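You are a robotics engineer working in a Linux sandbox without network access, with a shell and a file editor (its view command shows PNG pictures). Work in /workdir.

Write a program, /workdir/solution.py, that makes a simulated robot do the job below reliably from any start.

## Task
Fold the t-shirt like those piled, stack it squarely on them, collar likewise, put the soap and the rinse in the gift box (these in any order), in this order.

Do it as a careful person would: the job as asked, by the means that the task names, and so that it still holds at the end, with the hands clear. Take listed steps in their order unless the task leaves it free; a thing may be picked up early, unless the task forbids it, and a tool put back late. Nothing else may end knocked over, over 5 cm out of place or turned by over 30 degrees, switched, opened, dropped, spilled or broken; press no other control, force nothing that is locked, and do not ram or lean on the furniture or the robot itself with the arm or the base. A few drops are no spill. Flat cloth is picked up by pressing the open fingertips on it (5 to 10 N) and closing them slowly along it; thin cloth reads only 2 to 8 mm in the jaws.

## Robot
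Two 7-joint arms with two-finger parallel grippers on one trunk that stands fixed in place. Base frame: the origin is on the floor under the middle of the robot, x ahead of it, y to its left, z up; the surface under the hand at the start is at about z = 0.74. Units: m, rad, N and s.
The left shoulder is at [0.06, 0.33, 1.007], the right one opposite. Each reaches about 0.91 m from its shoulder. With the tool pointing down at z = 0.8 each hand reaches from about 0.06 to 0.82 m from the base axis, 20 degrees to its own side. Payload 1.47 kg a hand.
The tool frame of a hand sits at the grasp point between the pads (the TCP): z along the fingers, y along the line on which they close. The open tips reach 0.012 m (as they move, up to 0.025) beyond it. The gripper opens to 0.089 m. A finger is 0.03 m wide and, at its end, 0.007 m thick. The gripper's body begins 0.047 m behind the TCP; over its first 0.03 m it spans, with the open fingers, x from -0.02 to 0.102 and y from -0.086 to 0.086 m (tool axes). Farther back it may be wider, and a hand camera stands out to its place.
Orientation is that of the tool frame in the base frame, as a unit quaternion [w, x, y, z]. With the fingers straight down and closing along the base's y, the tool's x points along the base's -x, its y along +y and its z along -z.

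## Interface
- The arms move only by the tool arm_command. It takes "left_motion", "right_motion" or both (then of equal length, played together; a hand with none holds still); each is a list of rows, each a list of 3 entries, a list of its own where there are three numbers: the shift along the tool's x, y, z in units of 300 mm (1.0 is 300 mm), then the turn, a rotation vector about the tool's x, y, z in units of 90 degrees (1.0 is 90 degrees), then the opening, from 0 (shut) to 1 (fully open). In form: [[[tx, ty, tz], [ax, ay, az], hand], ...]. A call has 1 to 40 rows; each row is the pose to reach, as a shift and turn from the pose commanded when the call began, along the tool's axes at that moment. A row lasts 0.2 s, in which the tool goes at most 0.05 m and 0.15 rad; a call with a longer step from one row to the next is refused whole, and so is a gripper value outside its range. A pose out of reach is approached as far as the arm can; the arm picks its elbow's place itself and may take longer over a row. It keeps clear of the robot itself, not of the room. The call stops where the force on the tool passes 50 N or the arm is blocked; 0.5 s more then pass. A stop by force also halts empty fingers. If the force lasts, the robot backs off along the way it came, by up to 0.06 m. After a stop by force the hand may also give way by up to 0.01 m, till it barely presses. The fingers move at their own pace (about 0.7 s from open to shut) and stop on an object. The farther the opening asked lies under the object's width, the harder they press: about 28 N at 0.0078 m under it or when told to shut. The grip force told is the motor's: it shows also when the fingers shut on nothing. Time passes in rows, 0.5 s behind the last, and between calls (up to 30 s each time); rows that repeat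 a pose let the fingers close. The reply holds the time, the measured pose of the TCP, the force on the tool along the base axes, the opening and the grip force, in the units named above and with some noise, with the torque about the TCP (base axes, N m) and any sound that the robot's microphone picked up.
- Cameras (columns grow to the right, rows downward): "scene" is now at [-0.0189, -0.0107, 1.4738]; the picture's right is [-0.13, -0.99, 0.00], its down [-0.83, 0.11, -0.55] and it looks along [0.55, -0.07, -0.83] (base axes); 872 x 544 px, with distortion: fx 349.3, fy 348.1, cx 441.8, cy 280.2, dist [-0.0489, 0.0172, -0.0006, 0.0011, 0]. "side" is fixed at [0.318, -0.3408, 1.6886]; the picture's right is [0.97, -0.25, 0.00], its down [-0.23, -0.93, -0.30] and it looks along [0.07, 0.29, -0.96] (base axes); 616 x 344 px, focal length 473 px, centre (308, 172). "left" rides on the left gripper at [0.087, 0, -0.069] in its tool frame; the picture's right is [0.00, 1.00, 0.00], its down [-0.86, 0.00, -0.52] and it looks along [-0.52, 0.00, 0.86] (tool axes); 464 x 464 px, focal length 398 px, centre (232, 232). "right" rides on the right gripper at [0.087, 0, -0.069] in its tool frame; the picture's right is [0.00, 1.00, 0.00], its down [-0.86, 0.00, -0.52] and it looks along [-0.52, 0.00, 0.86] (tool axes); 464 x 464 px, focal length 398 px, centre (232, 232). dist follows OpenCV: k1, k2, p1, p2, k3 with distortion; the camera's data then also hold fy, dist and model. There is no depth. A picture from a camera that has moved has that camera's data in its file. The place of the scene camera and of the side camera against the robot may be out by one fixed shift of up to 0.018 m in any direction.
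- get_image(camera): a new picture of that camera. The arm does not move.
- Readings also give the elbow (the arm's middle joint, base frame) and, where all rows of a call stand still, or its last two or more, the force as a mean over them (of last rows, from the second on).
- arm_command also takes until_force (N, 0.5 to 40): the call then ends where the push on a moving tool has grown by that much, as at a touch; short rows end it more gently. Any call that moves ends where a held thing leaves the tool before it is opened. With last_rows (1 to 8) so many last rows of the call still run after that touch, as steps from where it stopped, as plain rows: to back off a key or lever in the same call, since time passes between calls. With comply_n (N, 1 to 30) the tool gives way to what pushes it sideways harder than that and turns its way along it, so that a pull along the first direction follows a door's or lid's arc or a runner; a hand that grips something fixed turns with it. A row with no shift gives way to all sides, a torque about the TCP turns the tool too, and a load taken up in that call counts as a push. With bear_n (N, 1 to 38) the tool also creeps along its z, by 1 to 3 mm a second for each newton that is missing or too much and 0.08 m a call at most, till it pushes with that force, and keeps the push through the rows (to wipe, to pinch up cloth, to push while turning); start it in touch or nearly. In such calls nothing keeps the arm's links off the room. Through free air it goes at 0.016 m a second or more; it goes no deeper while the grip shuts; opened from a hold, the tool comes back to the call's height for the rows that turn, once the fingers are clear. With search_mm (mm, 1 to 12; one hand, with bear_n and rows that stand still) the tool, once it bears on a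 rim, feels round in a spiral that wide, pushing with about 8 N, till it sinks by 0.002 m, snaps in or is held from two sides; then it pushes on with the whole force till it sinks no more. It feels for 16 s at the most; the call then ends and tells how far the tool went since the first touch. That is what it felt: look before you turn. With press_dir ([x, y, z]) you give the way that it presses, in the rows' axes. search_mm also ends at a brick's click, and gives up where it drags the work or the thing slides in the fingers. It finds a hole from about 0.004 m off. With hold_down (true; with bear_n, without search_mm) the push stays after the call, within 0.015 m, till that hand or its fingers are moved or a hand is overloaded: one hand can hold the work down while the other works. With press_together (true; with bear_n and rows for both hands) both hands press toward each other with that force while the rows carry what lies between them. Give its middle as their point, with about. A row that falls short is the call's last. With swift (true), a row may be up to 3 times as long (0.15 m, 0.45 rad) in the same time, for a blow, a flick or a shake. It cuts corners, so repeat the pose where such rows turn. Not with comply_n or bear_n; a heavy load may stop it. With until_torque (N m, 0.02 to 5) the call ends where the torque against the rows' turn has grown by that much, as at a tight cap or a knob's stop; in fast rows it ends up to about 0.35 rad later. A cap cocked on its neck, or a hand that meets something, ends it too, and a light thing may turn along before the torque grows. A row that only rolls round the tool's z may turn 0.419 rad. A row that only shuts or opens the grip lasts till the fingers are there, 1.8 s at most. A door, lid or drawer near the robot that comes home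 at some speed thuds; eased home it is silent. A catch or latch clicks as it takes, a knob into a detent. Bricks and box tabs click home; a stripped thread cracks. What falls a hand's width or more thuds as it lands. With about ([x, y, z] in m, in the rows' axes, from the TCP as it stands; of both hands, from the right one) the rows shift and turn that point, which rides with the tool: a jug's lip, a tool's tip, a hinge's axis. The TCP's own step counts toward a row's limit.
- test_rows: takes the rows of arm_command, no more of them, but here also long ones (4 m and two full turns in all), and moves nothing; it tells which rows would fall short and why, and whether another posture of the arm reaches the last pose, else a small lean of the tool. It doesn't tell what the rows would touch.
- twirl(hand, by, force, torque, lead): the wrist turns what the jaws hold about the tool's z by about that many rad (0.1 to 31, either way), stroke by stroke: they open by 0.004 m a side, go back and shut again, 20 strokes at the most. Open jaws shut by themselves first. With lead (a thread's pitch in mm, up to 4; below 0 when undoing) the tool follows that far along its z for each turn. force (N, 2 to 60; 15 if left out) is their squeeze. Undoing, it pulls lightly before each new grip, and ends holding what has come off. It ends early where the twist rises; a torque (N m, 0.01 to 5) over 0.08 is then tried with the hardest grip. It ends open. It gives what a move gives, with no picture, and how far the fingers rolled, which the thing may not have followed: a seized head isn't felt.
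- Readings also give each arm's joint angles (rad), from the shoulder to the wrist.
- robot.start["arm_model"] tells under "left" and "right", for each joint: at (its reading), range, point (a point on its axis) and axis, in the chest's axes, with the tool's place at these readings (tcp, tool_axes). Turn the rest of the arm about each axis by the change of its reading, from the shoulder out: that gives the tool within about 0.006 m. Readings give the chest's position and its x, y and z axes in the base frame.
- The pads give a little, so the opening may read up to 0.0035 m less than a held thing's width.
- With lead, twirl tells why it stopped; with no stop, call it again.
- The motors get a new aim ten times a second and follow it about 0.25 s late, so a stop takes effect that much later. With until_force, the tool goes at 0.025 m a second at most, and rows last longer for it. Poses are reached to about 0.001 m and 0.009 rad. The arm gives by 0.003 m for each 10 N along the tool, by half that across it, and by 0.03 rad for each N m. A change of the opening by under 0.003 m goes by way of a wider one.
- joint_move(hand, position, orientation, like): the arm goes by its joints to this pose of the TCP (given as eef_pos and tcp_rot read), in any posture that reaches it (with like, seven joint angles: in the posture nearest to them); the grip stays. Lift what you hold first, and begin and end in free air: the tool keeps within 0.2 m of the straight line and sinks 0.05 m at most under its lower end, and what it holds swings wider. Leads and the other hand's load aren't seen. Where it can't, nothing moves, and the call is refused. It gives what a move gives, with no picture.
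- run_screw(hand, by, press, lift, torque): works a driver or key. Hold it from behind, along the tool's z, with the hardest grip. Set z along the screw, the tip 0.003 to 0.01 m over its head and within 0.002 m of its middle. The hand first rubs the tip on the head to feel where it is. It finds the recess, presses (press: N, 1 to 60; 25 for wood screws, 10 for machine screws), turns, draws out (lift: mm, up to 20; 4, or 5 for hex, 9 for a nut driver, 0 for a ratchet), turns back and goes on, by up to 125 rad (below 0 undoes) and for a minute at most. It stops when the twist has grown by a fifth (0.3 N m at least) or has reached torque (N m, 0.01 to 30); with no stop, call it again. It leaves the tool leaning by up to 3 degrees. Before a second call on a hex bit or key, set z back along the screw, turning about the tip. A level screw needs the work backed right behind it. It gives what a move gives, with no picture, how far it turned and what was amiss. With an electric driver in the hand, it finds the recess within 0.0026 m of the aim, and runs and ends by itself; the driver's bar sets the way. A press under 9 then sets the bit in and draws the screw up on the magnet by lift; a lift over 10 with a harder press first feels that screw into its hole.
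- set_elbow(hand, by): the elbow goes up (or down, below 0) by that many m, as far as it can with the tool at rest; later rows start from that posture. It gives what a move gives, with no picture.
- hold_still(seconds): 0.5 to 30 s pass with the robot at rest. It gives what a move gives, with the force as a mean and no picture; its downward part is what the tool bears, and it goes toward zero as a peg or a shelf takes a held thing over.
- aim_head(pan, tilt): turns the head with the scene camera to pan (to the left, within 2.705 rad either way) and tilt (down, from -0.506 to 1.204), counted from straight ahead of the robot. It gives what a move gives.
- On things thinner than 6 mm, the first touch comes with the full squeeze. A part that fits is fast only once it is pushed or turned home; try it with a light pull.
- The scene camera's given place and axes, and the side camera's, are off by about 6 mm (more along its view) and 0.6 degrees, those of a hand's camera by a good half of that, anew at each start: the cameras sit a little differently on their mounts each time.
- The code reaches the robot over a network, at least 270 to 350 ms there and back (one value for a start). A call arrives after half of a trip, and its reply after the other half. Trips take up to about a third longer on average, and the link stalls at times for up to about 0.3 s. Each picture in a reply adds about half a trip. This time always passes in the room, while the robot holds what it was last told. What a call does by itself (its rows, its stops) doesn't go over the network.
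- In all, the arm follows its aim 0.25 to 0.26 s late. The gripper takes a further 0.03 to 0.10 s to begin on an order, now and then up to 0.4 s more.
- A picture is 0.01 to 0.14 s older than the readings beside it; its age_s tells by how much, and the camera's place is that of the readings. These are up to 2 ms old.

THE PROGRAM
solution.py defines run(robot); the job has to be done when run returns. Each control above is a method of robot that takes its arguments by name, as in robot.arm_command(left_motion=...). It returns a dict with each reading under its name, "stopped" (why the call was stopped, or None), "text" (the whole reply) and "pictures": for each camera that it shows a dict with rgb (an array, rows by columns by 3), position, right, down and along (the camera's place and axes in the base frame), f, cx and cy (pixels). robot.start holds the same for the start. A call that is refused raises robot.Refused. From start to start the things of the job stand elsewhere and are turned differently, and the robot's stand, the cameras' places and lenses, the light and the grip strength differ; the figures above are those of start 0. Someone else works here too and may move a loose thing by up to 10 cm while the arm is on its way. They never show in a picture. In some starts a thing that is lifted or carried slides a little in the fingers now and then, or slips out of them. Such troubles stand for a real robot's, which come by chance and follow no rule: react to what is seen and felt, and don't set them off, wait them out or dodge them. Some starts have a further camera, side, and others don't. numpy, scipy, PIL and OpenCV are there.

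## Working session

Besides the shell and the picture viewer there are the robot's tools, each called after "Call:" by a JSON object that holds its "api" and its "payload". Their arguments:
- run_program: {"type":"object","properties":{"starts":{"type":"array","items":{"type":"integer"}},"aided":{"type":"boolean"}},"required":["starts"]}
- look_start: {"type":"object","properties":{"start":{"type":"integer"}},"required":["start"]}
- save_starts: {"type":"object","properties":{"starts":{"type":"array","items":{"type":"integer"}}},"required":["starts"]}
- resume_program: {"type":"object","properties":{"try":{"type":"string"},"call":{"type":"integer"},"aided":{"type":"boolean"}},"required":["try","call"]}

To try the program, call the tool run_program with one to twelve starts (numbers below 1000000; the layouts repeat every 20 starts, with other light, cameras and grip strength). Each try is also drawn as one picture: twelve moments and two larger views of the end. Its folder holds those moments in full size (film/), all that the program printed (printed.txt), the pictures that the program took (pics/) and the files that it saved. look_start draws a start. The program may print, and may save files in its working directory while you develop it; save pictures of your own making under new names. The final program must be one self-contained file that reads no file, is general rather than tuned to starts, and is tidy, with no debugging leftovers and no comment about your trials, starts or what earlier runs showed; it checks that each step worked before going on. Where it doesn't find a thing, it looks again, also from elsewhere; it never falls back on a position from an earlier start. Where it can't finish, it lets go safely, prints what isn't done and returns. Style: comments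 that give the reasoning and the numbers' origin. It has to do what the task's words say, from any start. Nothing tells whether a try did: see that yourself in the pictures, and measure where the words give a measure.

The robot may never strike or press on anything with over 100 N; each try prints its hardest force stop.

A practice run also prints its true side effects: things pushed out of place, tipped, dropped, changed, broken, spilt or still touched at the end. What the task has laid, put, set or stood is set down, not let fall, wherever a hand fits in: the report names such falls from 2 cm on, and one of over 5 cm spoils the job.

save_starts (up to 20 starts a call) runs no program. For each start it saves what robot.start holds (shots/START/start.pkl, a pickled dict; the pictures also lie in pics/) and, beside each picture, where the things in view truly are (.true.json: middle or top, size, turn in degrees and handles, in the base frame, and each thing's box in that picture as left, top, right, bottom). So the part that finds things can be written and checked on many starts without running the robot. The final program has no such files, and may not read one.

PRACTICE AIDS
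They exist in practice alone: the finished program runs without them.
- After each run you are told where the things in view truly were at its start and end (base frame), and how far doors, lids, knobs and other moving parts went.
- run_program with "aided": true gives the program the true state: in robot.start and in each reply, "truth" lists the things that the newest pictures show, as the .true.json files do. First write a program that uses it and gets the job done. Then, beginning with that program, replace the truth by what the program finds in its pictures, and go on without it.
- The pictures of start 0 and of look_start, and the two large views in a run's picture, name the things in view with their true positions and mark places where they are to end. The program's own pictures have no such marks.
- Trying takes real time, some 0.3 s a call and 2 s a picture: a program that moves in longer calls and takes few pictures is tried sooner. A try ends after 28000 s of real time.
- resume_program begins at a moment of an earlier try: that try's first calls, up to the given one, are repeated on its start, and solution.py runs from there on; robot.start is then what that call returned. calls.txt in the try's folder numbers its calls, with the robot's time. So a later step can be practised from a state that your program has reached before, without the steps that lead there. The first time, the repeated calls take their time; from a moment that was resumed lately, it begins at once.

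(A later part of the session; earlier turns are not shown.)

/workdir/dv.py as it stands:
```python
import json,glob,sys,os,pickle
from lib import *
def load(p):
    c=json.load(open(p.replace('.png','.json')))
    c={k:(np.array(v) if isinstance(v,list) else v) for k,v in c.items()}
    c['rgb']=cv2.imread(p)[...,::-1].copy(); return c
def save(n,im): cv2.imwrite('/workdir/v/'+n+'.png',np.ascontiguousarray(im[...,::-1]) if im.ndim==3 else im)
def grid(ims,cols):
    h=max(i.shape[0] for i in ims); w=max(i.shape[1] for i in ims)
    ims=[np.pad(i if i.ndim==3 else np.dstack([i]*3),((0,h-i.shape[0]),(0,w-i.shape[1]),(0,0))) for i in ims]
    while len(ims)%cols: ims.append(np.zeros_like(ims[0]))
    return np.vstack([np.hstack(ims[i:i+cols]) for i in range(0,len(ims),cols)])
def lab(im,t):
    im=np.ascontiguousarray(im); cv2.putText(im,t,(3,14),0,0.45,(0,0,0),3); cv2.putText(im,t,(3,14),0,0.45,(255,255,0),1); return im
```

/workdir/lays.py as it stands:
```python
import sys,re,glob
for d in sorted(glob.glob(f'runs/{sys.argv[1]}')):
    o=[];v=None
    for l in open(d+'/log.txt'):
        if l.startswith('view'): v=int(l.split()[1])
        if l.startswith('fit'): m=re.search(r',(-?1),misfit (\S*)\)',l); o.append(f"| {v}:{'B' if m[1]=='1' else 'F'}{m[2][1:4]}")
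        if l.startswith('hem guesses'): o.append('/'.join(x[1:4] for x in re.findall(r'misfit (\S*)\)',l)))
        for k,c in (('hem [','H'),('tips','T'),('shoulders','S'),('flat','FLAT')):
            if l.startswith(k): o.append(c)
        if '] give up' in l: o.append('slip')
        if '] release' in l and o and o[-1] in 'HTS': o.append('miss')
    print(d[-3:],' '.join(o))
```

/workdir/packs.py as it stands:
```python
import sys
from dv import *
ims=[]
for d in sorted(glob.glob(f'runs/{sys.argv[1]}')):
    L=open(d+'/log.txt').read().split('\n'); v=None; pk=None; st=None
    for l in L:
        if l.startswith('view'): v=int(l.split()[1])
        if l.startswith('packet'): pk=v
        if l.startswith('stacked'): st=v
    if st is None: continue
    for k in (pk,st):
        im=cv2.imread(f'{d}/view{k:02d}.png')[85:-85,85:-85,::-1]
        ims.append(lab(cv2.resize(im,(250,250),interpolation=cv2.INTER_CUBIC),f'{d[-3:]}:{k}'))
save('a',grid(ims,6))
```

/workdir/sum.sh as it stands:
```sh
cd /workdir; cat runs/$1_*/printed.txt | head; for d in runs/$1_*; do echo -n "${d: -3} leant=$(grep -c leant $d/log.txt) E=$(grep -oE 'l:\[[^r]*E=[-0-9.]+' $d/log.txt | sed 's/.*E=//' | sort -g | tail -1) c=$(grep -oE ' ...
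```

Call:
{"api": "run_program", "payload": {"starts": [481,482,484,487,489,491,493,494,495,496,497,498], "aided": true}}

```text
start 481: the program ran to its end; ended at 407 s after 193 calls; force stops 0; side effects: none; picture: runs/026_start481/film.png
truly, at the start (base frame, m): tie-dyed t-shirt middle [0.511, 0.084, 0.772], its own corners (two of the hem, then the upper outer ends) [[0.432, 0.08, 0.741], [0.504, 0.088, 0.741], [0.56, -0.014, 0.741], [0.456, 0.161, 0.741]], the middle of its top edge [0.595, 0.062, 0.745], 20% lying open; soap middle [0.6, -0.248, 0.761], turned -6.0 degrees; gift box top [0.428, -0.24, 0.753], turned -91.0 degrees; rinse middle [0.615, -0.181, 0.785], turned 94.0 degrees; gift box middle [0.428, -0.24, 0.766], turned -91.0 degrees; gift board middle [0.498, -0.242, 0.744], turned -91.0 degrees; bandana middle [0.636, -0.41, 0.765], its own corners [[0.615, -0.43, 0.741], [0.542, -0.357, 0.747], [0.622, -0.459, 0.765], [0.758, -0.416, 0.741]], 17% lying open
truly, at the end (base frame, m): tie-dyed t-shirt middle [0.46, 0.43, 0.827], its own corners (two of the hem, then the upper outer ends) [[0.527, 0.532, 0.819], [0.531, 0.448, 0.827], [0.495, 0.406, 0.82], [0.465, 0.446, 0.826]], the middle of its top edge [0.56, 0.475, 0.813], 28% lying open; soap middle [0.397, -0.256, 0.765], turned -90.0 degrees; gift box top [0.428, -0.24, 0.753], turned -91.0 degrees; rinse middle [0.464, -0.231, 0.789], turned 99.0 degrees; bandana middle [0.636, -0.41, 0.765], its own corners [[0.615, -0.43, 0.741], [0.542, -0.357, 0.747], [0.622, -0.459, 0.765], [0.758, -0.416, 0.741]], 17% lying open; folded stock shirt middle [0.484, 0.439, 0.801], turned -64.0 degrees; folded stock shirt middle [0.485, 0.433, 0.78], turned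 -63.0 degrees; folded stock shirt middle [0.492, 0.438, 0.759], turned -66.0 degrees; market board middle [0.488, 0.44, 0.744], turned -64.0 degrees; gift board middle [0.498, -0.242, 0.744], turned -91.0 degrees; gift box middle [0.428, -0.24, 0.766], turned -91.0 degrees

start 482: the program ran to its end; ended at 740 s after 319 calls; force stops 0; side effects: none; picture: runs/026_start482/film.png
truly, at the start (base frame, m): tie-dyed t-shirt middle [0.555, -0.084, 0.772], its own corners (two of the hem, then the upper outer ends) [[0.634, -0.079, 0.741], [0.562, -0.088, 0.741], [0.506, 0.014, 0.741], [0.61, -0.161, 0.741]], the middle of its top edge [0.471, -0.062, 0.745], 21% lying open; soap middle [0.632, -0.292, 0.758], turned 132.0 degrees; gift box top [0.431, -0.393, 0.753], turned -89.0 degrees; rinse middle [0.666, -0.431, 0.785], turned -140.0 degrees; gift box middle [0.431, -0.393, 0.766], turned -89.0 degrees; gift board middle [0.501, -0.392, 0.744], turned -89.0 degrees; folded stock shirt middle [0.525, 0.205, 0.801], turned -87.0 degrees; folded stock shirt middle [0.524, 0.199, 0.78], turned -86.0 degrees; folded stock shirt middle [0.536, 0.206, 0.759], turned -89.0 degrees; market board middle [0.529, 0.204, 0.744], turned -87.0 degrees; bandana middle [0.686, -0.56, 0.765], its own corners [[0.665, -0.58, 0.741], [0.592, -0.507, 0.747], [0.672, -0.609, 0.765], [0.809, -0.566, 0.741]], 17% lying open
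truly, at the end (base frame, m): tie-dyed t-shirt middle [0.525, 0.207, 0.824], its own corners (two of the hem, then the upper outer ends) [[0.611, 0.24, 0.824], [0.607, 0.193, 0.828], [0.532, 0.191, 0.818], [0.578, 0.216, 0.819]], the middle of its top edge [0.629, 0.213, 0.813], 29% lying open; soap middle [0.458, -0.403, 0.765], turned 87.0 degrees; gift box top [0.426, -0.391, 0.753], turned -90.0 degrees; rinse middle [0.389, -0.385, 0.771], turned -180.0 degrees; bandana middle [0.686, -0.56, 0.765], its own corners [[0.665, -0.58, 0.741], [0.592, -0.507, 0.747], [0.672, -0.609, 0.765], [0.809, -0.566, 0.741]], 17% lying open; gift board middle [0.493, -0.394, 0.744], turned -88.0 degrees; folded stock shirt middle [0.525, 0.205, 0.801], turned -87.0 degrees; gift box middle [0.426, -0.391, 0.766], turned -90.0 degrees; folded stock shirt middle [0.524, 0.2, 0.78], turned -86.0 degrees; folded stock shirt middle [0.536, 0.206, 0.759], turned -89.0 degrees; market board middle [0.529, 0.204, 0.744], turned -87.0 degrees

start 484: the program ran to its end; ended at 398 s after 177 calls; force stops 0; side effects: none; picture: runs/026_start484/film.png
truly, at the start (base frame, m): tie-dyed t-shirt middle [0.461, 0.034, 0.772], its own corners (two of the hem, then the upper outer ends) [[0.382, 0.03, 0.741], [0.454, 0.038, 0.741], [0.51, -0.064, 0.741], [0.406, 0.111, 0.741]], the middle of its top edge [0.545, 0.012, 0.745], 20% lying open; soap middle [0.454, -0.135, 0.752], turned 34.0 degrees; gift box top [0.355, -0.31, 0.753], turned -88.0 degrees; rinse middle [0.472, -0.336, 0.785], turned -168.0 degrees; bandana middle [0.586, -0.46, 0.765], its own corners [[0.565, -0.48, 0.741], [0.492, -0.407, 0.747], [0.572, -0.509, 0.765], [0.708, -0.466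, 0.741]], 17% lying open; gift box middle [0.355, -0.31, 0.766], turned -88.0 degrees; gift board middle [0.425, -0.308, 0.744], turned -88.0 degrees
truly, at the end (base frame, m): tie-dyed t-shirt middle [0.409, 0.338, 0.826], its own corners (two of the hem, then the upper outer ends) [[0.483, 0.424, 0.832], [0.506, 0.355, 0.828], [0.399, 0.303, 0.822], [0.415, 0.392, 0.823]], the middle of its top edge [0.508, 0.369, 0.825], 27% lying open; soap middle [0.388, -0.313, 0.765], turned 90.0 degrees; gift box top [0.357, -0.298, 0.753], turned -89.0 degrees; rinse middle [0.321, -0.308, 0.789], turned -167.0 degrees; bandana middle [0.586, -0.46, 0.765], its own corners [[0.565, -0.48, 0.741], [0.492, -0.407, 0.747], [0.572, -0.509, 0.765], [0.708, -0.466, 0.741]], 17% lying open; folded stock shirt middle [0.421, 0.338, 0.801], turned -68.0 degrees; folded stock shirt middle [0.422, 0.332, 0.78], turned -67.0 degrees; folded stock shirt middle [0.43, 0.339, 0.759], turned -70.0 degrees; market board middle [0.425, 0.338, 0.744], turned -68.0 degrees; gift board middle [0.427, -0.299, 0.744], turned -89.0 degrees; gift box middle [0.357, -0.298, 0.766], turned -89.0 degrees

start 487: the program ran to its end; ended at 398 s after 171 calls; force stops 0; side effects: none; picture: runs/026_start487/film.png
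truly, at the start (base frame, m): tie-dyed t-shirt middle [0.555, -0.084, 0.772], its own corners (two of the hem, then the upper outer ends) [[0.634, -0.08, 0.741], [0.562, -0.088, 0.741], [0.506, 0.014, 0.741], [0.61, -0.161, 0.741]], the middle of its top edge [0.471, -0.062, 0.745], 21% lying open; soap middle [0.658, -0.454, 0.761], turned 30.0 degrees; gift box top [0.463, -0.406, 0.753], turned -88.0 degrees; rinse middle [0.657, -0.297, 0.776], turned 76.0 degrees; gift box middle [0.463, -0.406, 0.766], turned -88.0 degrees; gift board middle [0.533, -0.403, 0.744], turned -88.0 degrees; folded stock shirt middle [0.54, 0.322, 0.801], turned -92.0 degrees; folded stock shirt middle [0.539, 0.316, 0.78], turned -91.0 degrees; folded stock shirt middle [0.549, 0.318, 0.759], turned -94.0 degrees; market board middle [0.544, 0.321, 0.744], turned -92.0 degrees; bandana middle [0.686, -0.56, 0.765], its own corners [[0.665, -0.58, 0.741], [0.592, -0.507, 0.747], [0.672, -0.609, 0.765], [0.808, -0.566, 0.741]], 17% lying open
truly, at the end (base frame, m): tie-dyed t-shirt middle [0.538, 0.319, 0.825], its own corners (two of the hem, then the upper outer ends) [[0.63, 0.364, 0.823], [0.615, 0.284, 0.822], [0.539, 0.323, 0.826], [0.57, 0.345, 0.821]], the middle of its top edge [0.647, 0.309, 0.813], 27% lying open; soap middle [0.432, -0.423, 0.765], turned 92.0 degrees; gift box top [0.463, -0.406, 0.753], turned -88.0 degrees; rinse middle [0.499, -0.398, 0.789], turned 101.0 degrees; folded stock shirt middle [0.54, 0.322, 0.801], turned -92.0 degrees; folded stock shirt middle [0.539, 0.316, 0.78], turned -91.0 degrees; bandana middle [0.686, -0.56, 0.765], its own corners [[0.665, -0.58, 0.741], [0.592, -0.507, 0.747], [0.672, -0.609, 0.765], [0.808, -0.566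, 0.741]], 17% lying open; folded stock shirt middle [0.549, 0.318, 0.759], turned -94.0 degrees; gift board middle [0.533, -0.403, 0.744], turned -88.0 degrees; market board middle [0.544, 0.321, 0.744], turned -92.0 degrees; gift box middle [0.463, -0.406, 0.766], turned -88.0 degrees

start 489: the program ran to its end; ended at 410 s after 194 calls; force stops 0; side effects: none; picture: runs/026_start489/film.png
truly, at the start (base frame, m): tie-dyed t-shirt middle [0.561, -0.066, 0.772], its own corners (two of the hem, then the upper outer ends) [[0.482, -0.07, 0.741], [0.554, -0.062, 0.741], [0.61, -0.164, 0.741], [0.506, 0.011, 0.741]], the middle of its top edge [0.645, -0.088, 0.745], 20% lying open; soap middle [0.696, -0.45, 0.758], turned 87.0 degrees; gift box top [0.446, -0.399, 0.753], turned -93.0 degrees; rinse middle [0.599, -0.464, 0.785], turned -41.0 degrees; gift box middle [0.446, -0.399, 0.766], turned -93.0 degrees; folded stock shirt middle [0.506, 0.214, 0.801], turned -106.0 degrees; folded stock shirt middle [0.503, 0.208, 0.78], turned -105.0 degrees; gift board middle [0.516, -0.403, 0.744], turned -93.0 degrees; folded stock shirt middle [0.513, 0.208, 0.759], turned -108.0 degrees; market board middle [0.51, 0.211, 0.744], turned -106.0 degrees
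truly, at the end (base frame, m): tie-dyed t-shirt middle [0.498, 0.218, 0.824], its own corners (two of the hem, then the upper outer ends) [[0.605, 0.212, 0.82], [0.574, 0.157, 0.825], [0.5, 0.235, 0.837], [0.495, 0.247, 0.82]], the middle of its top edge [0.607, 0.208, 0.822], 27% lying open; soap middle [0.483, -0.401, 0.765], turned 180.0 degrees; gift box top [0.445, -0.4, 0.753], turned -90.0 degrees; rinse middle [0.418, -0.398, 0.789], turned 53.0 degrees; bandana middle [0.686, -0.56, 0.765], its own corners [[0.665, -0.58, 0.741], [0.592, -0.507, 0.747], [0.672, -0.609, 0.765], [0.808, -0.566, 0.741]], 17% lying open; gift board middle [0.52, -0.422, 0.744], turned -89.0 degrees; gift box middle [0.445, -0.4, 0.766], turned -90.0 degrees; folded stock shirt middle [0.506, 0.214, 0.801], turned -106.0 degrees; folded stock shirt middle [0.503, 0.208, 0.78], turned -105.0 degrees; folded stock shirt middle [0.513, 0.208, 0.759], turned -108.0 degrees; market board middle [0.51, 0.211, 0.744], turned -106.0 degrees

start 491: the program ran to its end; ended at 453 s after 220 calls; force stops 0; side effects: none; picture: runs/026_start491/film.png
truly, at the start (base frame, m): tie-dyed t-shirt middle [0.461, 0.084, 0.772], its own corners (two of the hem, then the upper outer ends) [[0.382, 0.08, 0.741], [0.454, 0.088, 0.741], [0.51, -0.014, 0.741], [0.406, 0.161, 0.741]], the middle of its top edge [0.545, 0.062, 0.745], 20% lying open; soap middle [0.471, -0.241, 0.761], turned -74.0 degrees; gift box top [0.476, -0.123, 0.75], turned -80.0 degrees; rinse middle [0.705, -0.3, 0.776], turned -85.0 degrees; gift box middle [0.476, -0.122, 0.763], turned -80.0 degrees; folded stock shirt middle [0.401, 0.429, 0.801], turned -107.0 degrees
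truly, at the end (base frame, m): tie-dyed t-shirt middle [0.399, 0.432, 0.825], its own corners (two of the hem, then the upper outer ends) [[0.515, 0.456, 0.827], [0.475, 0.407, 0.827], [0.422, 0.389, 0.82], [0.394, 0.447, 0.823]], the middle of its top edge [0.502, 0.406, 0.817], 27% lying open; soap middle [0.451, -0.146, 0.763], turned -80.0 degrees; gift box top [0.476, -0.126, 0.75], turned -80.0 degrees; rinse middle [0.51, -0.108, 0.785], turned -73.0 degrees; bandana middle [0.586, -0.41, 0.765], its own corners [[0.565, -0.43, 0.741], [0.492, -0.357, 0.747], [0.572, -0.459, 0.765], [0.708, -0.416, 0.741]], 17% lying open; folded stock shirt middle [0.401, 0.429, 0.801], turned -107.0 degrees; folded stock shirt middle [0.399, 0.424, 0.78], turned -106.0 degrees; folded stock shirt middle [0.408, 0.424, 0.759], turned -108.0 degrees; market board middle [0.405, 0.427, 0.744], turned -107.0 degrees; gift board middle [0.403, -0.243, 0.744], turned -92.0 degrees; gift box middle [0.476, -0.125, 0.763], turned -80.0 degrees

start 493: the program ran to its end; ended at 330 s after 149 calls; force stops 0; side effects: none; picture: runs/026_start493/film.png
truly, at the start (base frame, m): tie-dyed t-shirt middle [0.461, 0.034, 0.772], its own corners (two of the hem, then the upper outer ends) [[0.382, 0.03, 0.741], [0.454, 0.038, 0.741], [0.51, -0.064, 0.741], [0.406, 0.111, 0.741]], the middle of its top edge [0.545, 0.012, 0.745], 20% lying open; soap middle [0.476, -0.292, 0.761], turned 77.0 degrees; gift box top [0.352, -0.275, 0.753], turned -101.0 degrees; rinse middle [0.584, -0.291, 0.785], turned 124.0 degrees; gift box middle [0.352, -0.275, 0.766], turned -101.0 degrees; folded stock shirt middle [0.422, 0.349, 0.801], turned -87.0 degrees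; gift board middle [0.421, -0.289, 0.744], turned -101.0 degrees; folded stock shirt middle [0.422, 0.343, 0.78], turned -86.0 degrees; folded stock shirt middle [0.434, 0.35, 0.759], turned -89.0 degrees; market board middle [0.426, 0.348, 0.744], turned -88.0 degrees; bandana middle [0.586, -0.46, 0.765], its own corners [[0.565, -0.48, 0.741], [0.492, -0.407, 0.747], [0.572, -0.509, 0.765], [0.708, -0.466, 0.741]], 17% lying open
truly, at the end (base frame, m): tie-dyed t-shirt middle [0.424, 0.352, 0.825], its own corners (two of the hem, then the upper outer ends) [[0.507, 0.373, 0.824], [0.502, 0.327, 0.818], [0.444, 0.346, 0.827], [0.433, 0.401, 0.831]], the middle of its top edge [0.533, 0.372, 0.811], 27% lying open; soap middle [0.38, -0.292, 0.765], turned 79.0 degrees; gift box top [0.352, -0.275, 0.753], turned -101.0 degrees; rinse middle [0.318, -0.267, 0.789], turned 113.0 degrees; bandana middle [0.586, -0.46, 0.765], its own corners [[0.565, -0.48, 0.741], [0.492, -0.407, 0.747], [0.572, -0.509, 0.765], [0.708, -0.466, 0.741]], 17% lying open; folded stock shirt middle [0.419, 0.349, 0.801], turned -88.0 degrees; folded stock shirt middle [0.419, 0.343, 0.78], turned -87.0 degrees; folded stock shirt middle [0.431, 0.349, 0.759], turned -89.0 degrees; market board middle [0.426, 0.348, 0.744], turned -88.0 degrees; gift board middle [0.421, -0.289, 0.744], turned -101.0 degrees; gift box middle [0.352, -0.275, 0.766], turned -101.0 degrees

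start 494: the program ran to its end; ended at 485 s after 221 calls; force stops 0; side effects: none; picture: runs/026_start494/film.png
truly, at the start (base frame, m): tie-dyed t-shirt middle [0.555, -0.084, 0.772], its own corners (two of the hem, then the upper outer ends) [[0.634, -0.079, 0.741], [0.562, -0.088, 0.741], [0.506, 0.014, 0.741], [0.61, -0.161, 0.741]], the middle of its top edge [0.471, -0.062, 0.745], 21% lying open; soap middle [0.682, -0.353, 0.761], turned 8.0 degrees; gift box top [0.524, -0.321, 0.753], turned -179.0 degrees; rinse middle [0.65, -0.227, 0.776], turned 119.0 degrees; gift box middle [0.524, -0.321, 0.766], turned -179.0 degrees; gift board middle [0.518, -0.383, 0.744], turned -90.0 degrees; folded stock shirt middle [0.522, 0.219, 0.801], turned -97.0 degrees; folded stock shirt middle [0.52, 0.213, 0.78], turned -95.0 degrees; folded stock shirt middle [0.53, 0.211, 0.759], turned -98.0 degrees; market board middle [0.526, 0.217, 0.744], turned -97.0 degrees; bandana middle [0.686, -0.56, 0.765], its own corners [[0.665, -0.58, 0.741], [0.592, -0.507, 0.747], [0.672, -0.609, 0.765], [0.809, -0.566, 0.741]], 17% lying open
truly, at the end (base frame, m): tie-dyed t-shirt middle [0.516, 0.225, 0.825], its own corners (two of the hem, then the upper outer ends) [[0.589, 0.234, 0.823], [0.585, 0.226, 0.82], [0.521, 0.212, 0.823], [0.571, 0.272, 0.821]], the middle of its top edge [0.629, 0.212, 0.813], 27% lying open; soap middle [0.54, -0.35, 0.765], turned 0.0 degrees; gift box top [0.524, -0.32, 0.753], turned -180.0 degrees; rinse middle [0.534, -0.284, 0.789], turned -129.0 degrees; bandana middle [0.686, -0.56, 0.765], its own corners [[0.665, -0.58, 0.741], [0.592, -0.507, 0.747], [0.672, -0.609, 0.765], [0.809, -0.566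, 0.741]], 17% lying open; gift box middle [0.524, -0.32, 0.766], turned -180.0 degrees; gift board middle [0.518, -0.383, 0.744], turned -90.0 degrees; folded stock shirt middle [0.521, 0.219, 0.801], turned -96.0 degrees; folded stock shirt middle [0.52, 0.213, 0.78], turned -95.0 degrees; folded stock shirt middle [0.53, 0.211, 0.759], turned -98.0 degrees; market board middle [0.526, 0.217, 0.744], turned -97.0 degrees

start 495: the program ran to its end; ended at 387 s after 165 calls; force stops 0; side effects: none; picture: runs/026_start495/film.png
truly, at the start (base frame, m): tie-dyed t-shirt middle [0.461, -0.016, 0.772], its own corners (two of the hem, then the upper outer ends) [[0.382, -0.02, 0.741], [0.454, -0.012, 0.741], [0.51, -0.114, 0.741], [0.406, 0.061, 0.741]], the middle of its top edge [0.545, -0.038, 0.745], 20% lying open; soap middle [0.611, -0.237, 0.757], turned 171.0 degrees; gift box top [0.357, -0.313, 0.753], turned -90.0 degrees; rinse middle [0.656, -0.345, 0.758], turned -87.0 degrees; gift box middle [0.357, -0.313, 0.766], turned -90.0 degrees; gift board middle [0.427, -0.313, 0.744], turned -90.0 degrees; bandana middle [0.586, -0.51, 0.765], its own corners [[0.565, -0.53, 0.741], [0.492, -0.457, 0.747], [0.572, -0.559, 0.765], [0.708, -0.516, 0.741]], 17% lying open; folded stock shirt middle [0.42, 0.308, 0.801], turned -88.0 degrees; folded stock shirt middle [0.419, 0.302, 0.78], turned -87.0 degrees; folded stock shirt middle [0.43, 0.308, 0.759], turned -90.0 degrees; market board middle [0.424, 0.307, 0.744], turned -88.0 degrees
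truly, at the end (base frame, m): tie-dyed t-shirt middle [0.431, 0.304, 0.826], its own corners (two of the hem, then the upper outer ends) [[0.512, 0.329, 0.819], [0.476, 0.218, 0.83], [0.475, 0.291, 0.826], [0.459, 0.397, 0.824]], the middle of its top edge [0.546, 0.299, 0.807], 26% lying open; soap middle [0.381, -0.328, 0.765], turned 90.0 degrees; gift box top [0.357, -0.312, 0.753], turned -91.0 degrees; rinse middle [0.34, -0.289, 0.771], turned -90.0 degrees; bandana middle [0.586, -0.51, 0.765], its own corners [[0.565, -0.53, 0.741], [0.492, -0.457, 0.747], [0.572, -0.559, 0.765], [0.708, -0.516, 0.741]], 17% lying open; folded stock shirt middle [0.418, 0.306, 0.801], turned -88.0 degrees; folded stock shirt middle [0.417, 0.3, 0.78], turned -87.0 degrees; folded stock shirt middle [0.429, 0.306, 0.759], turned -90.0 degrees; market board middle [0.424, 0.307, 0.744], turned -88.0 degrees; gift board middle [0.427, -0.313, 0.744], turned -90.0 degrees; gift box middle [0.357, -0.312, 0.766], turned -91.0 degrees

start 496: the program ran to its end; ended at 550 s after 248 calls; force stops 0; side effects: none; picture: runs/026_start496/film.png
truly, at the start (base frame, m): tie-dyed t-shirt middle [0.611, -0.016, 0.772], its own corners (two of the hem, then the upper outer ends) [[0.532, -0.02, 0.741], [0.604, -0.012, 0.741], [0.66, -0.114, 0.741], [0.556, 0.061, 0.741]], the middle of its top edge [0.695, -0.038, 0.745], 20% lying open; soap middle [0.711, -0.371, 0.761], turned 47.0 degrees; gift box top [0.519, -0.339, 0.753], turned -89.0 degrees; rinse middle [0.698, -0.204, 0.758], turned -178.0 degrees; gift box middle [0.519, -0.339, 0.766], turned -89.0 degrees; gift board middle [0.589, -0.337, 0.744], turned -89.0 degrees; bandana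 middle [0.736, -0.51, 0.765], its own corners [[0.715, -0.53, 0.741], [0.642, -0.457, 0.747], [0.722, -0.559, 0.765], [0.859, -0.516, 0.741]], 17% lying open
truly, at the end (base frame, m): tie-dyed t-shirt middle [0.552, 0.359, 0.824], its own corners (two of the hem, then the upper outer ends) [[0.611, 0.438, 0.823], [0.59, 0.379, 0.83], [0.56, 0.341, 0.829], [0.546, 0.378, 0.816]], the middle of its top edge [0.672, 0.387, 0.802], 31% lying open; soap middle [0.444, -0.348, 0.765], turned 90.0 degrees; gift box top [0.47, -0.334, 0.753], turned -90.0 degrees; rinse middle [0.506, -0.345, 0.771], turned 0.0 degrees; folded stock shirt middle [0.551, 0.356, 0.801], turned -73.0 degrees; folded stock shirt middle [0.552, 0.35, 0.78], turned -71.0 degrees; bandana middle [0.736, -0.51, 0.765], its own corners [[0.715, -0.53, 0.741], [0.642, -0.457, 0.747], [0.722, -0.559, 0.765], [0.859, -0.516, 0.741]], 17% lying open; folded stock shirt middle [0.561, 0.361, 0.759], turned -74.0 degrees; market board middle [0.556, 0.357, 0.744], turned -73.0 degrees; gift board middle [0.589, -0.337, 0.744], turned -89.0 degrees; gift box middle [0.47, -0.334, 0.766], turned -90.0 degrees

start 497: the program ran to its end; ended at 494 s after 233 calls; force stops 0; side effects: none; picture: runs/026_start497/film.png
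truly, at the start (base frame, m): tie-dyed t-shirt middle [0.455, -0.034, 0.772], its own corners (two of the hem, then the upper outer ends) [[0.534, -0.029, 0.741], [0.462, -0.038, 0.741], [0.406, 0.064, 0.741], [0.51, -0.111, 0.741]], the middle of its top edge [0.371, -0.012, 0.745], 21% lying open; soap middle [0.599, -0.345, 0.757], turned 178.0 degrees; gift box top [0.348, -0.333, 0.753], turned -90.0 degrees; rinse middle [0.484, -0.271, 0.785], turned -179.0 degrees; gift box middle [0.348, -0.333, 0.766], turned -90.0 degrees; gift board middle [0.418, -0.333, 0.744], turned -90.0 degrees; bandana middle [0.586, -0.51, 0.765], its own corners [[0.565, -0.53, 0.741], [0.492, -0.457, 0.747], [0.572, -0.559, 0.765], [0.709, -0.516, 0.741]], 17% lying open; folded stock shirt middle [0.441, 0.287, 0.801], turned -62.0 degrees; folded stock shirt middle [0.443, 0.282, 0.78], turned -61.0 degrees; folded stock shirt middle [0.449, 0.286, 0.759], turned -63.0 degrees
truly, at the end (base frame, m): tie-dyed t-shirt middle [0.445, 0.289, 0.826], its own corners (two of the hem, then the upper outer ends) [[0.52, 0.353, 0.82], [0.553, 0.277, 0.824], [0.442, 0.287, 0.833], [0.443, 0.337, 0.82]], the middle of its top edge [0.546, 0.342, 0.811], 27% lying open; soap middle [0.312, -0.356, 0.765], turned -90.0 degrees; gift box top [0.348, -0.337, 0.753], turned -90.0 degrees; rinse middle [0.379, -0.348, 0.789], turned -126.0 degrees; bandana middle [0.586, -0.51, 0.765], its own corners [[0.565, -0.53, 0.741], [0.492, -0.457, 0.747], [0.572, -0.559, 0.765], [0.709, -0.516, 0.741]], 17% lying open; folded stock shirt middle [0.441, 0.287, 0.801], turned -62.0 degrees; folded stock shirt middle [0.443, 0.282, 0.78], turned -61.0 degrees; folded stock shirt middle [0.449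, 0.286, 0.759], turned -63.0 degrees; market board middle [0.446, 0.288, 0.744], turned -62.0 degrees; gift board middle [0.418, -0.333, 0.744], turned -90.0 degrees; gift box middle [0.348, -0.337, 0.766], turned -90.0 degrees

start 498: the program ran to its end; ended at 420 s after 180 calls; force stops 0; side effects: none; picture: runs/026_start498/film.png
truly, at the start (base frame, m): tie-dyed t-shirt middle [0.511, 0.034, 0.772], its own corners (two of the hem, then the upper outer ends) [[0.432, 0.03, 0.741], [0.504, 0.038, 0.741], [0.56, -0.064, 0.741], [0.456, 0.111, 0.741]], the middle of its top edge [0.595, 0.012, 0.745], 20% lying open; soap middle [0.666, -0.233, 0.758], turned -111.0 degrees; gift box top [0.411, -0.288, 0.753], turned -87.0 degrees; rinse middle [0.536, -0.31, 0.785], turned -157.0 degrees; gift box middle [0.411, -0.288, 0.766], turned -87.0 degrees; gift board middle [0.481, -0.285, 0.744], turned -87.0 degrees; folded stock shirt middle [0.466, 0.351, 0.801], turned -109.0 degrees; folded stock shirt middle [0.463, 0.346, 0.78], turned -108.0 degrees; folded stock shirt middle [0.473, 0.348, 0.759], turned -111.0 degrees; market board middle [0.47, 0.349, 0.744], turned -109.0 degrees; bandana middle [0.636, -0.46, 0.765], its own corners [[0.615, -0.48, 0.741], [0.542, -0.407, 0.747], [0.622, -0.509, 0.765], [0.758, -0.466, 0.741]], 17% lying open
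truly, at the end (base frame, m): tie-dyed t-shirt middle [0.468, 0.352, 0.824], its own corners (two of the hem, then the upper outer ends) [[0.585, 0.354, 0.818], [0.56, 0.31, 0.82], [0.46, 0.286, 0.829], [0.495, 0.364, 0.816]], the middle of its top edge [0.57, 0.326, 0.819], 27% lying open; soap middle [0.378, -0.306, 0.765], turned -88.0 degrees; gift box top [0.411, -0.288, 0.753], turned -87.0 degrees; rinse middle [0.444, -0.279, 0.789], turned -155.0 degrees; bandana middle [0.636, -0.46, 0.765], its own corners [[0.615, -0.48, 0.741], [0.542, -0.407, 0.747], [0.622, -0.509, 0.765], [0.758, -0.466, 0.741]], 17% lying open; folded stock shirt middle [0.466, 0.351, 0.801], turned -109.0 degrees; folded stock shirt middle [0.463, 0.346, 0.78], turned -108.0 degrees; folded stock shirt middle [0.473, 0.348, 0.759], turned -111.0 degrees; market board middle [0.47, 0.349, 0.744], turned -109.0 degrees; gift board middle [0.481, -0.285, 0.744], turned -87.0 degrees; gift box middle [0.411, -0.288, 0.766], turned -87.0 degrees
```

```bash
cd /workdir; bash sum.sh 026 2>&1 | cut -c1-200 | head -60; python lays.py '026_*' 2>&1 | cut -c1-200 | head -30
```

```text
481 leant=0 E=0.40 c=0.02 P 1.7,[0.222, 0.2],0.758) m 0.083) stray 0.006 | m 0.102 off [-0.009 -0.001] -6.335 stray 0.006 True 
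482 leant=0 E=0.39 c=-0.00 P -2.9,[0.221, 0.191],0.758) m 0.075) stray 0.018 | m 0.106 off [ 0.007 -0.002] 0.404 stray 0.013 True 
484 leant=0 E=0.41 c=0.02 P -2.8,[0.217, 0.183],0.758) m 0.063) stray 0.007 | m 0.061 off [0.001 0.001] -0.312 stray 0.007 True 
487 leant=0 E=0.44 c=-0.01 P -0.9,[0.23, 0.181],0.758) m 0.108) stray 0.005 | m 0.083 off [ 0.008 -0.006] -3.744 stray 0.006 True 
489 leant=0 E=0.44 c=0.02 P 354.0,[0.232, 0.178],0.758) m 0.148) stray 0.015 | m 0.121 off [0.007 0.001] -1.061 stray 0.005 True 
491 leant=0 E=0.40 c=0.02 P 0.2,[0.232, 0.18],0.758) m 0.091) stray 0.004 | m 0.039 off [0.007 0.   ] -0.414 stray 0.002 True 
493 leant=0 E=0.41 c=0.03 P 1.2,[0.229, 0.173],0.758) m 0.124) stray 0.003 | m 0.117 off [ 0.011 -0.001] 1.171 stray 0.002 True 
494 leant=0 E=0.44 c=0.02 P 350.4,[0.229, 0.18],0.758) m 0.115) stray 0.007 | m 0.071 off [ 0.006 -0.   ] -0.707 stray 0.002 True 
495 leant=0 E=0.39 c=0.02 P 0.5,[0.214, 0.179],0.758) m 0.083) stray 0.016 | m 0.113 off [ 0.012 -0.003] -0.084 stray 0.018 True 
496 leant=0 E=0.38 c=-0.00 P -3.1,[0.214, 0.195],0.758) m 0.085) stray 0.015 | m 0.149 off [ 0.017 -0.002] -0.821 stray 0.014 True 
497 leant=0 E=0.41 c=0.02 P 1.3,[0.208, 0.184],0.758) m 0.055) stray 0.005 | m 0.078 off [ 0.006 -0.002] -2.099 stray 0.013 True 
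498 leant=0 E=0.43 c=0.01 P 356.2,[0.23, 0.176],0.758) m 0.077) stray 0.011 | m 0.054 off [0.009 0.   ] 1.756 stray 0.008 True 
481 | 0:F.81 T | 1:F.39 H | 2:B.02 FLAT
482 | 0:F.82 T | 1:F.45 H | 2:B.14 H T | 3:B.13 T | 4:B.46 T | 5:B.41 H | 6:B.01 FLAT
484 | 0:F.82 T | 1:B.42 H | 2:B.02 FLAT
487 | 0:F.82 T | 1:B.48 H | 2:B.02 FLAT
489 | 0:F.81 T | 1:B.42 H | 2:B.02 FLAT
491 | 0:F.82 T | 1:F.44 H | 2:B.02 FLAT
493 | 0:F.82 T | 1:B.41 H | 2:B.01 FLAT
494 | 0:F.82 T | 1:F.40 H | 2:B.03 FLAT
495 | 0:F.82 T | 1:F.37 H | 2:B.03 FLAT
496 | 0:F.82 T | 1:F.38 H | 2:F.27 H | 3:B.02 FLAT
497 | 0:F.82 T | 1:F.41 H | 2:B.02 FLAT
498 | 0:F.82 T | 1:F.36 H | 2:B.02 H | 3:B.01 FLAT
```

```bash
cd /workdir; python packs.py '026_*' 2>&1 | tail -3; ls runs | tail -14; wc -l src/*.py
```

```text
025_start479
026_start481
026_start482
026_start484
026_start487
026_start489
026_start491
026_start493
026_start494
026_start495
026_start496
026_start497
026_start498
fake
    87 src/a_base.py
   264 src/b_arms.py
   271 src/c_vision.py
   118 src/d_things.py
    90 src/dev.py
   186 src/e_bench.py
     3 src/exp.py
   230 src/f_gifts.py
   528 src/g_shirt.py
    40 src/h_run.py
  1817 total
```

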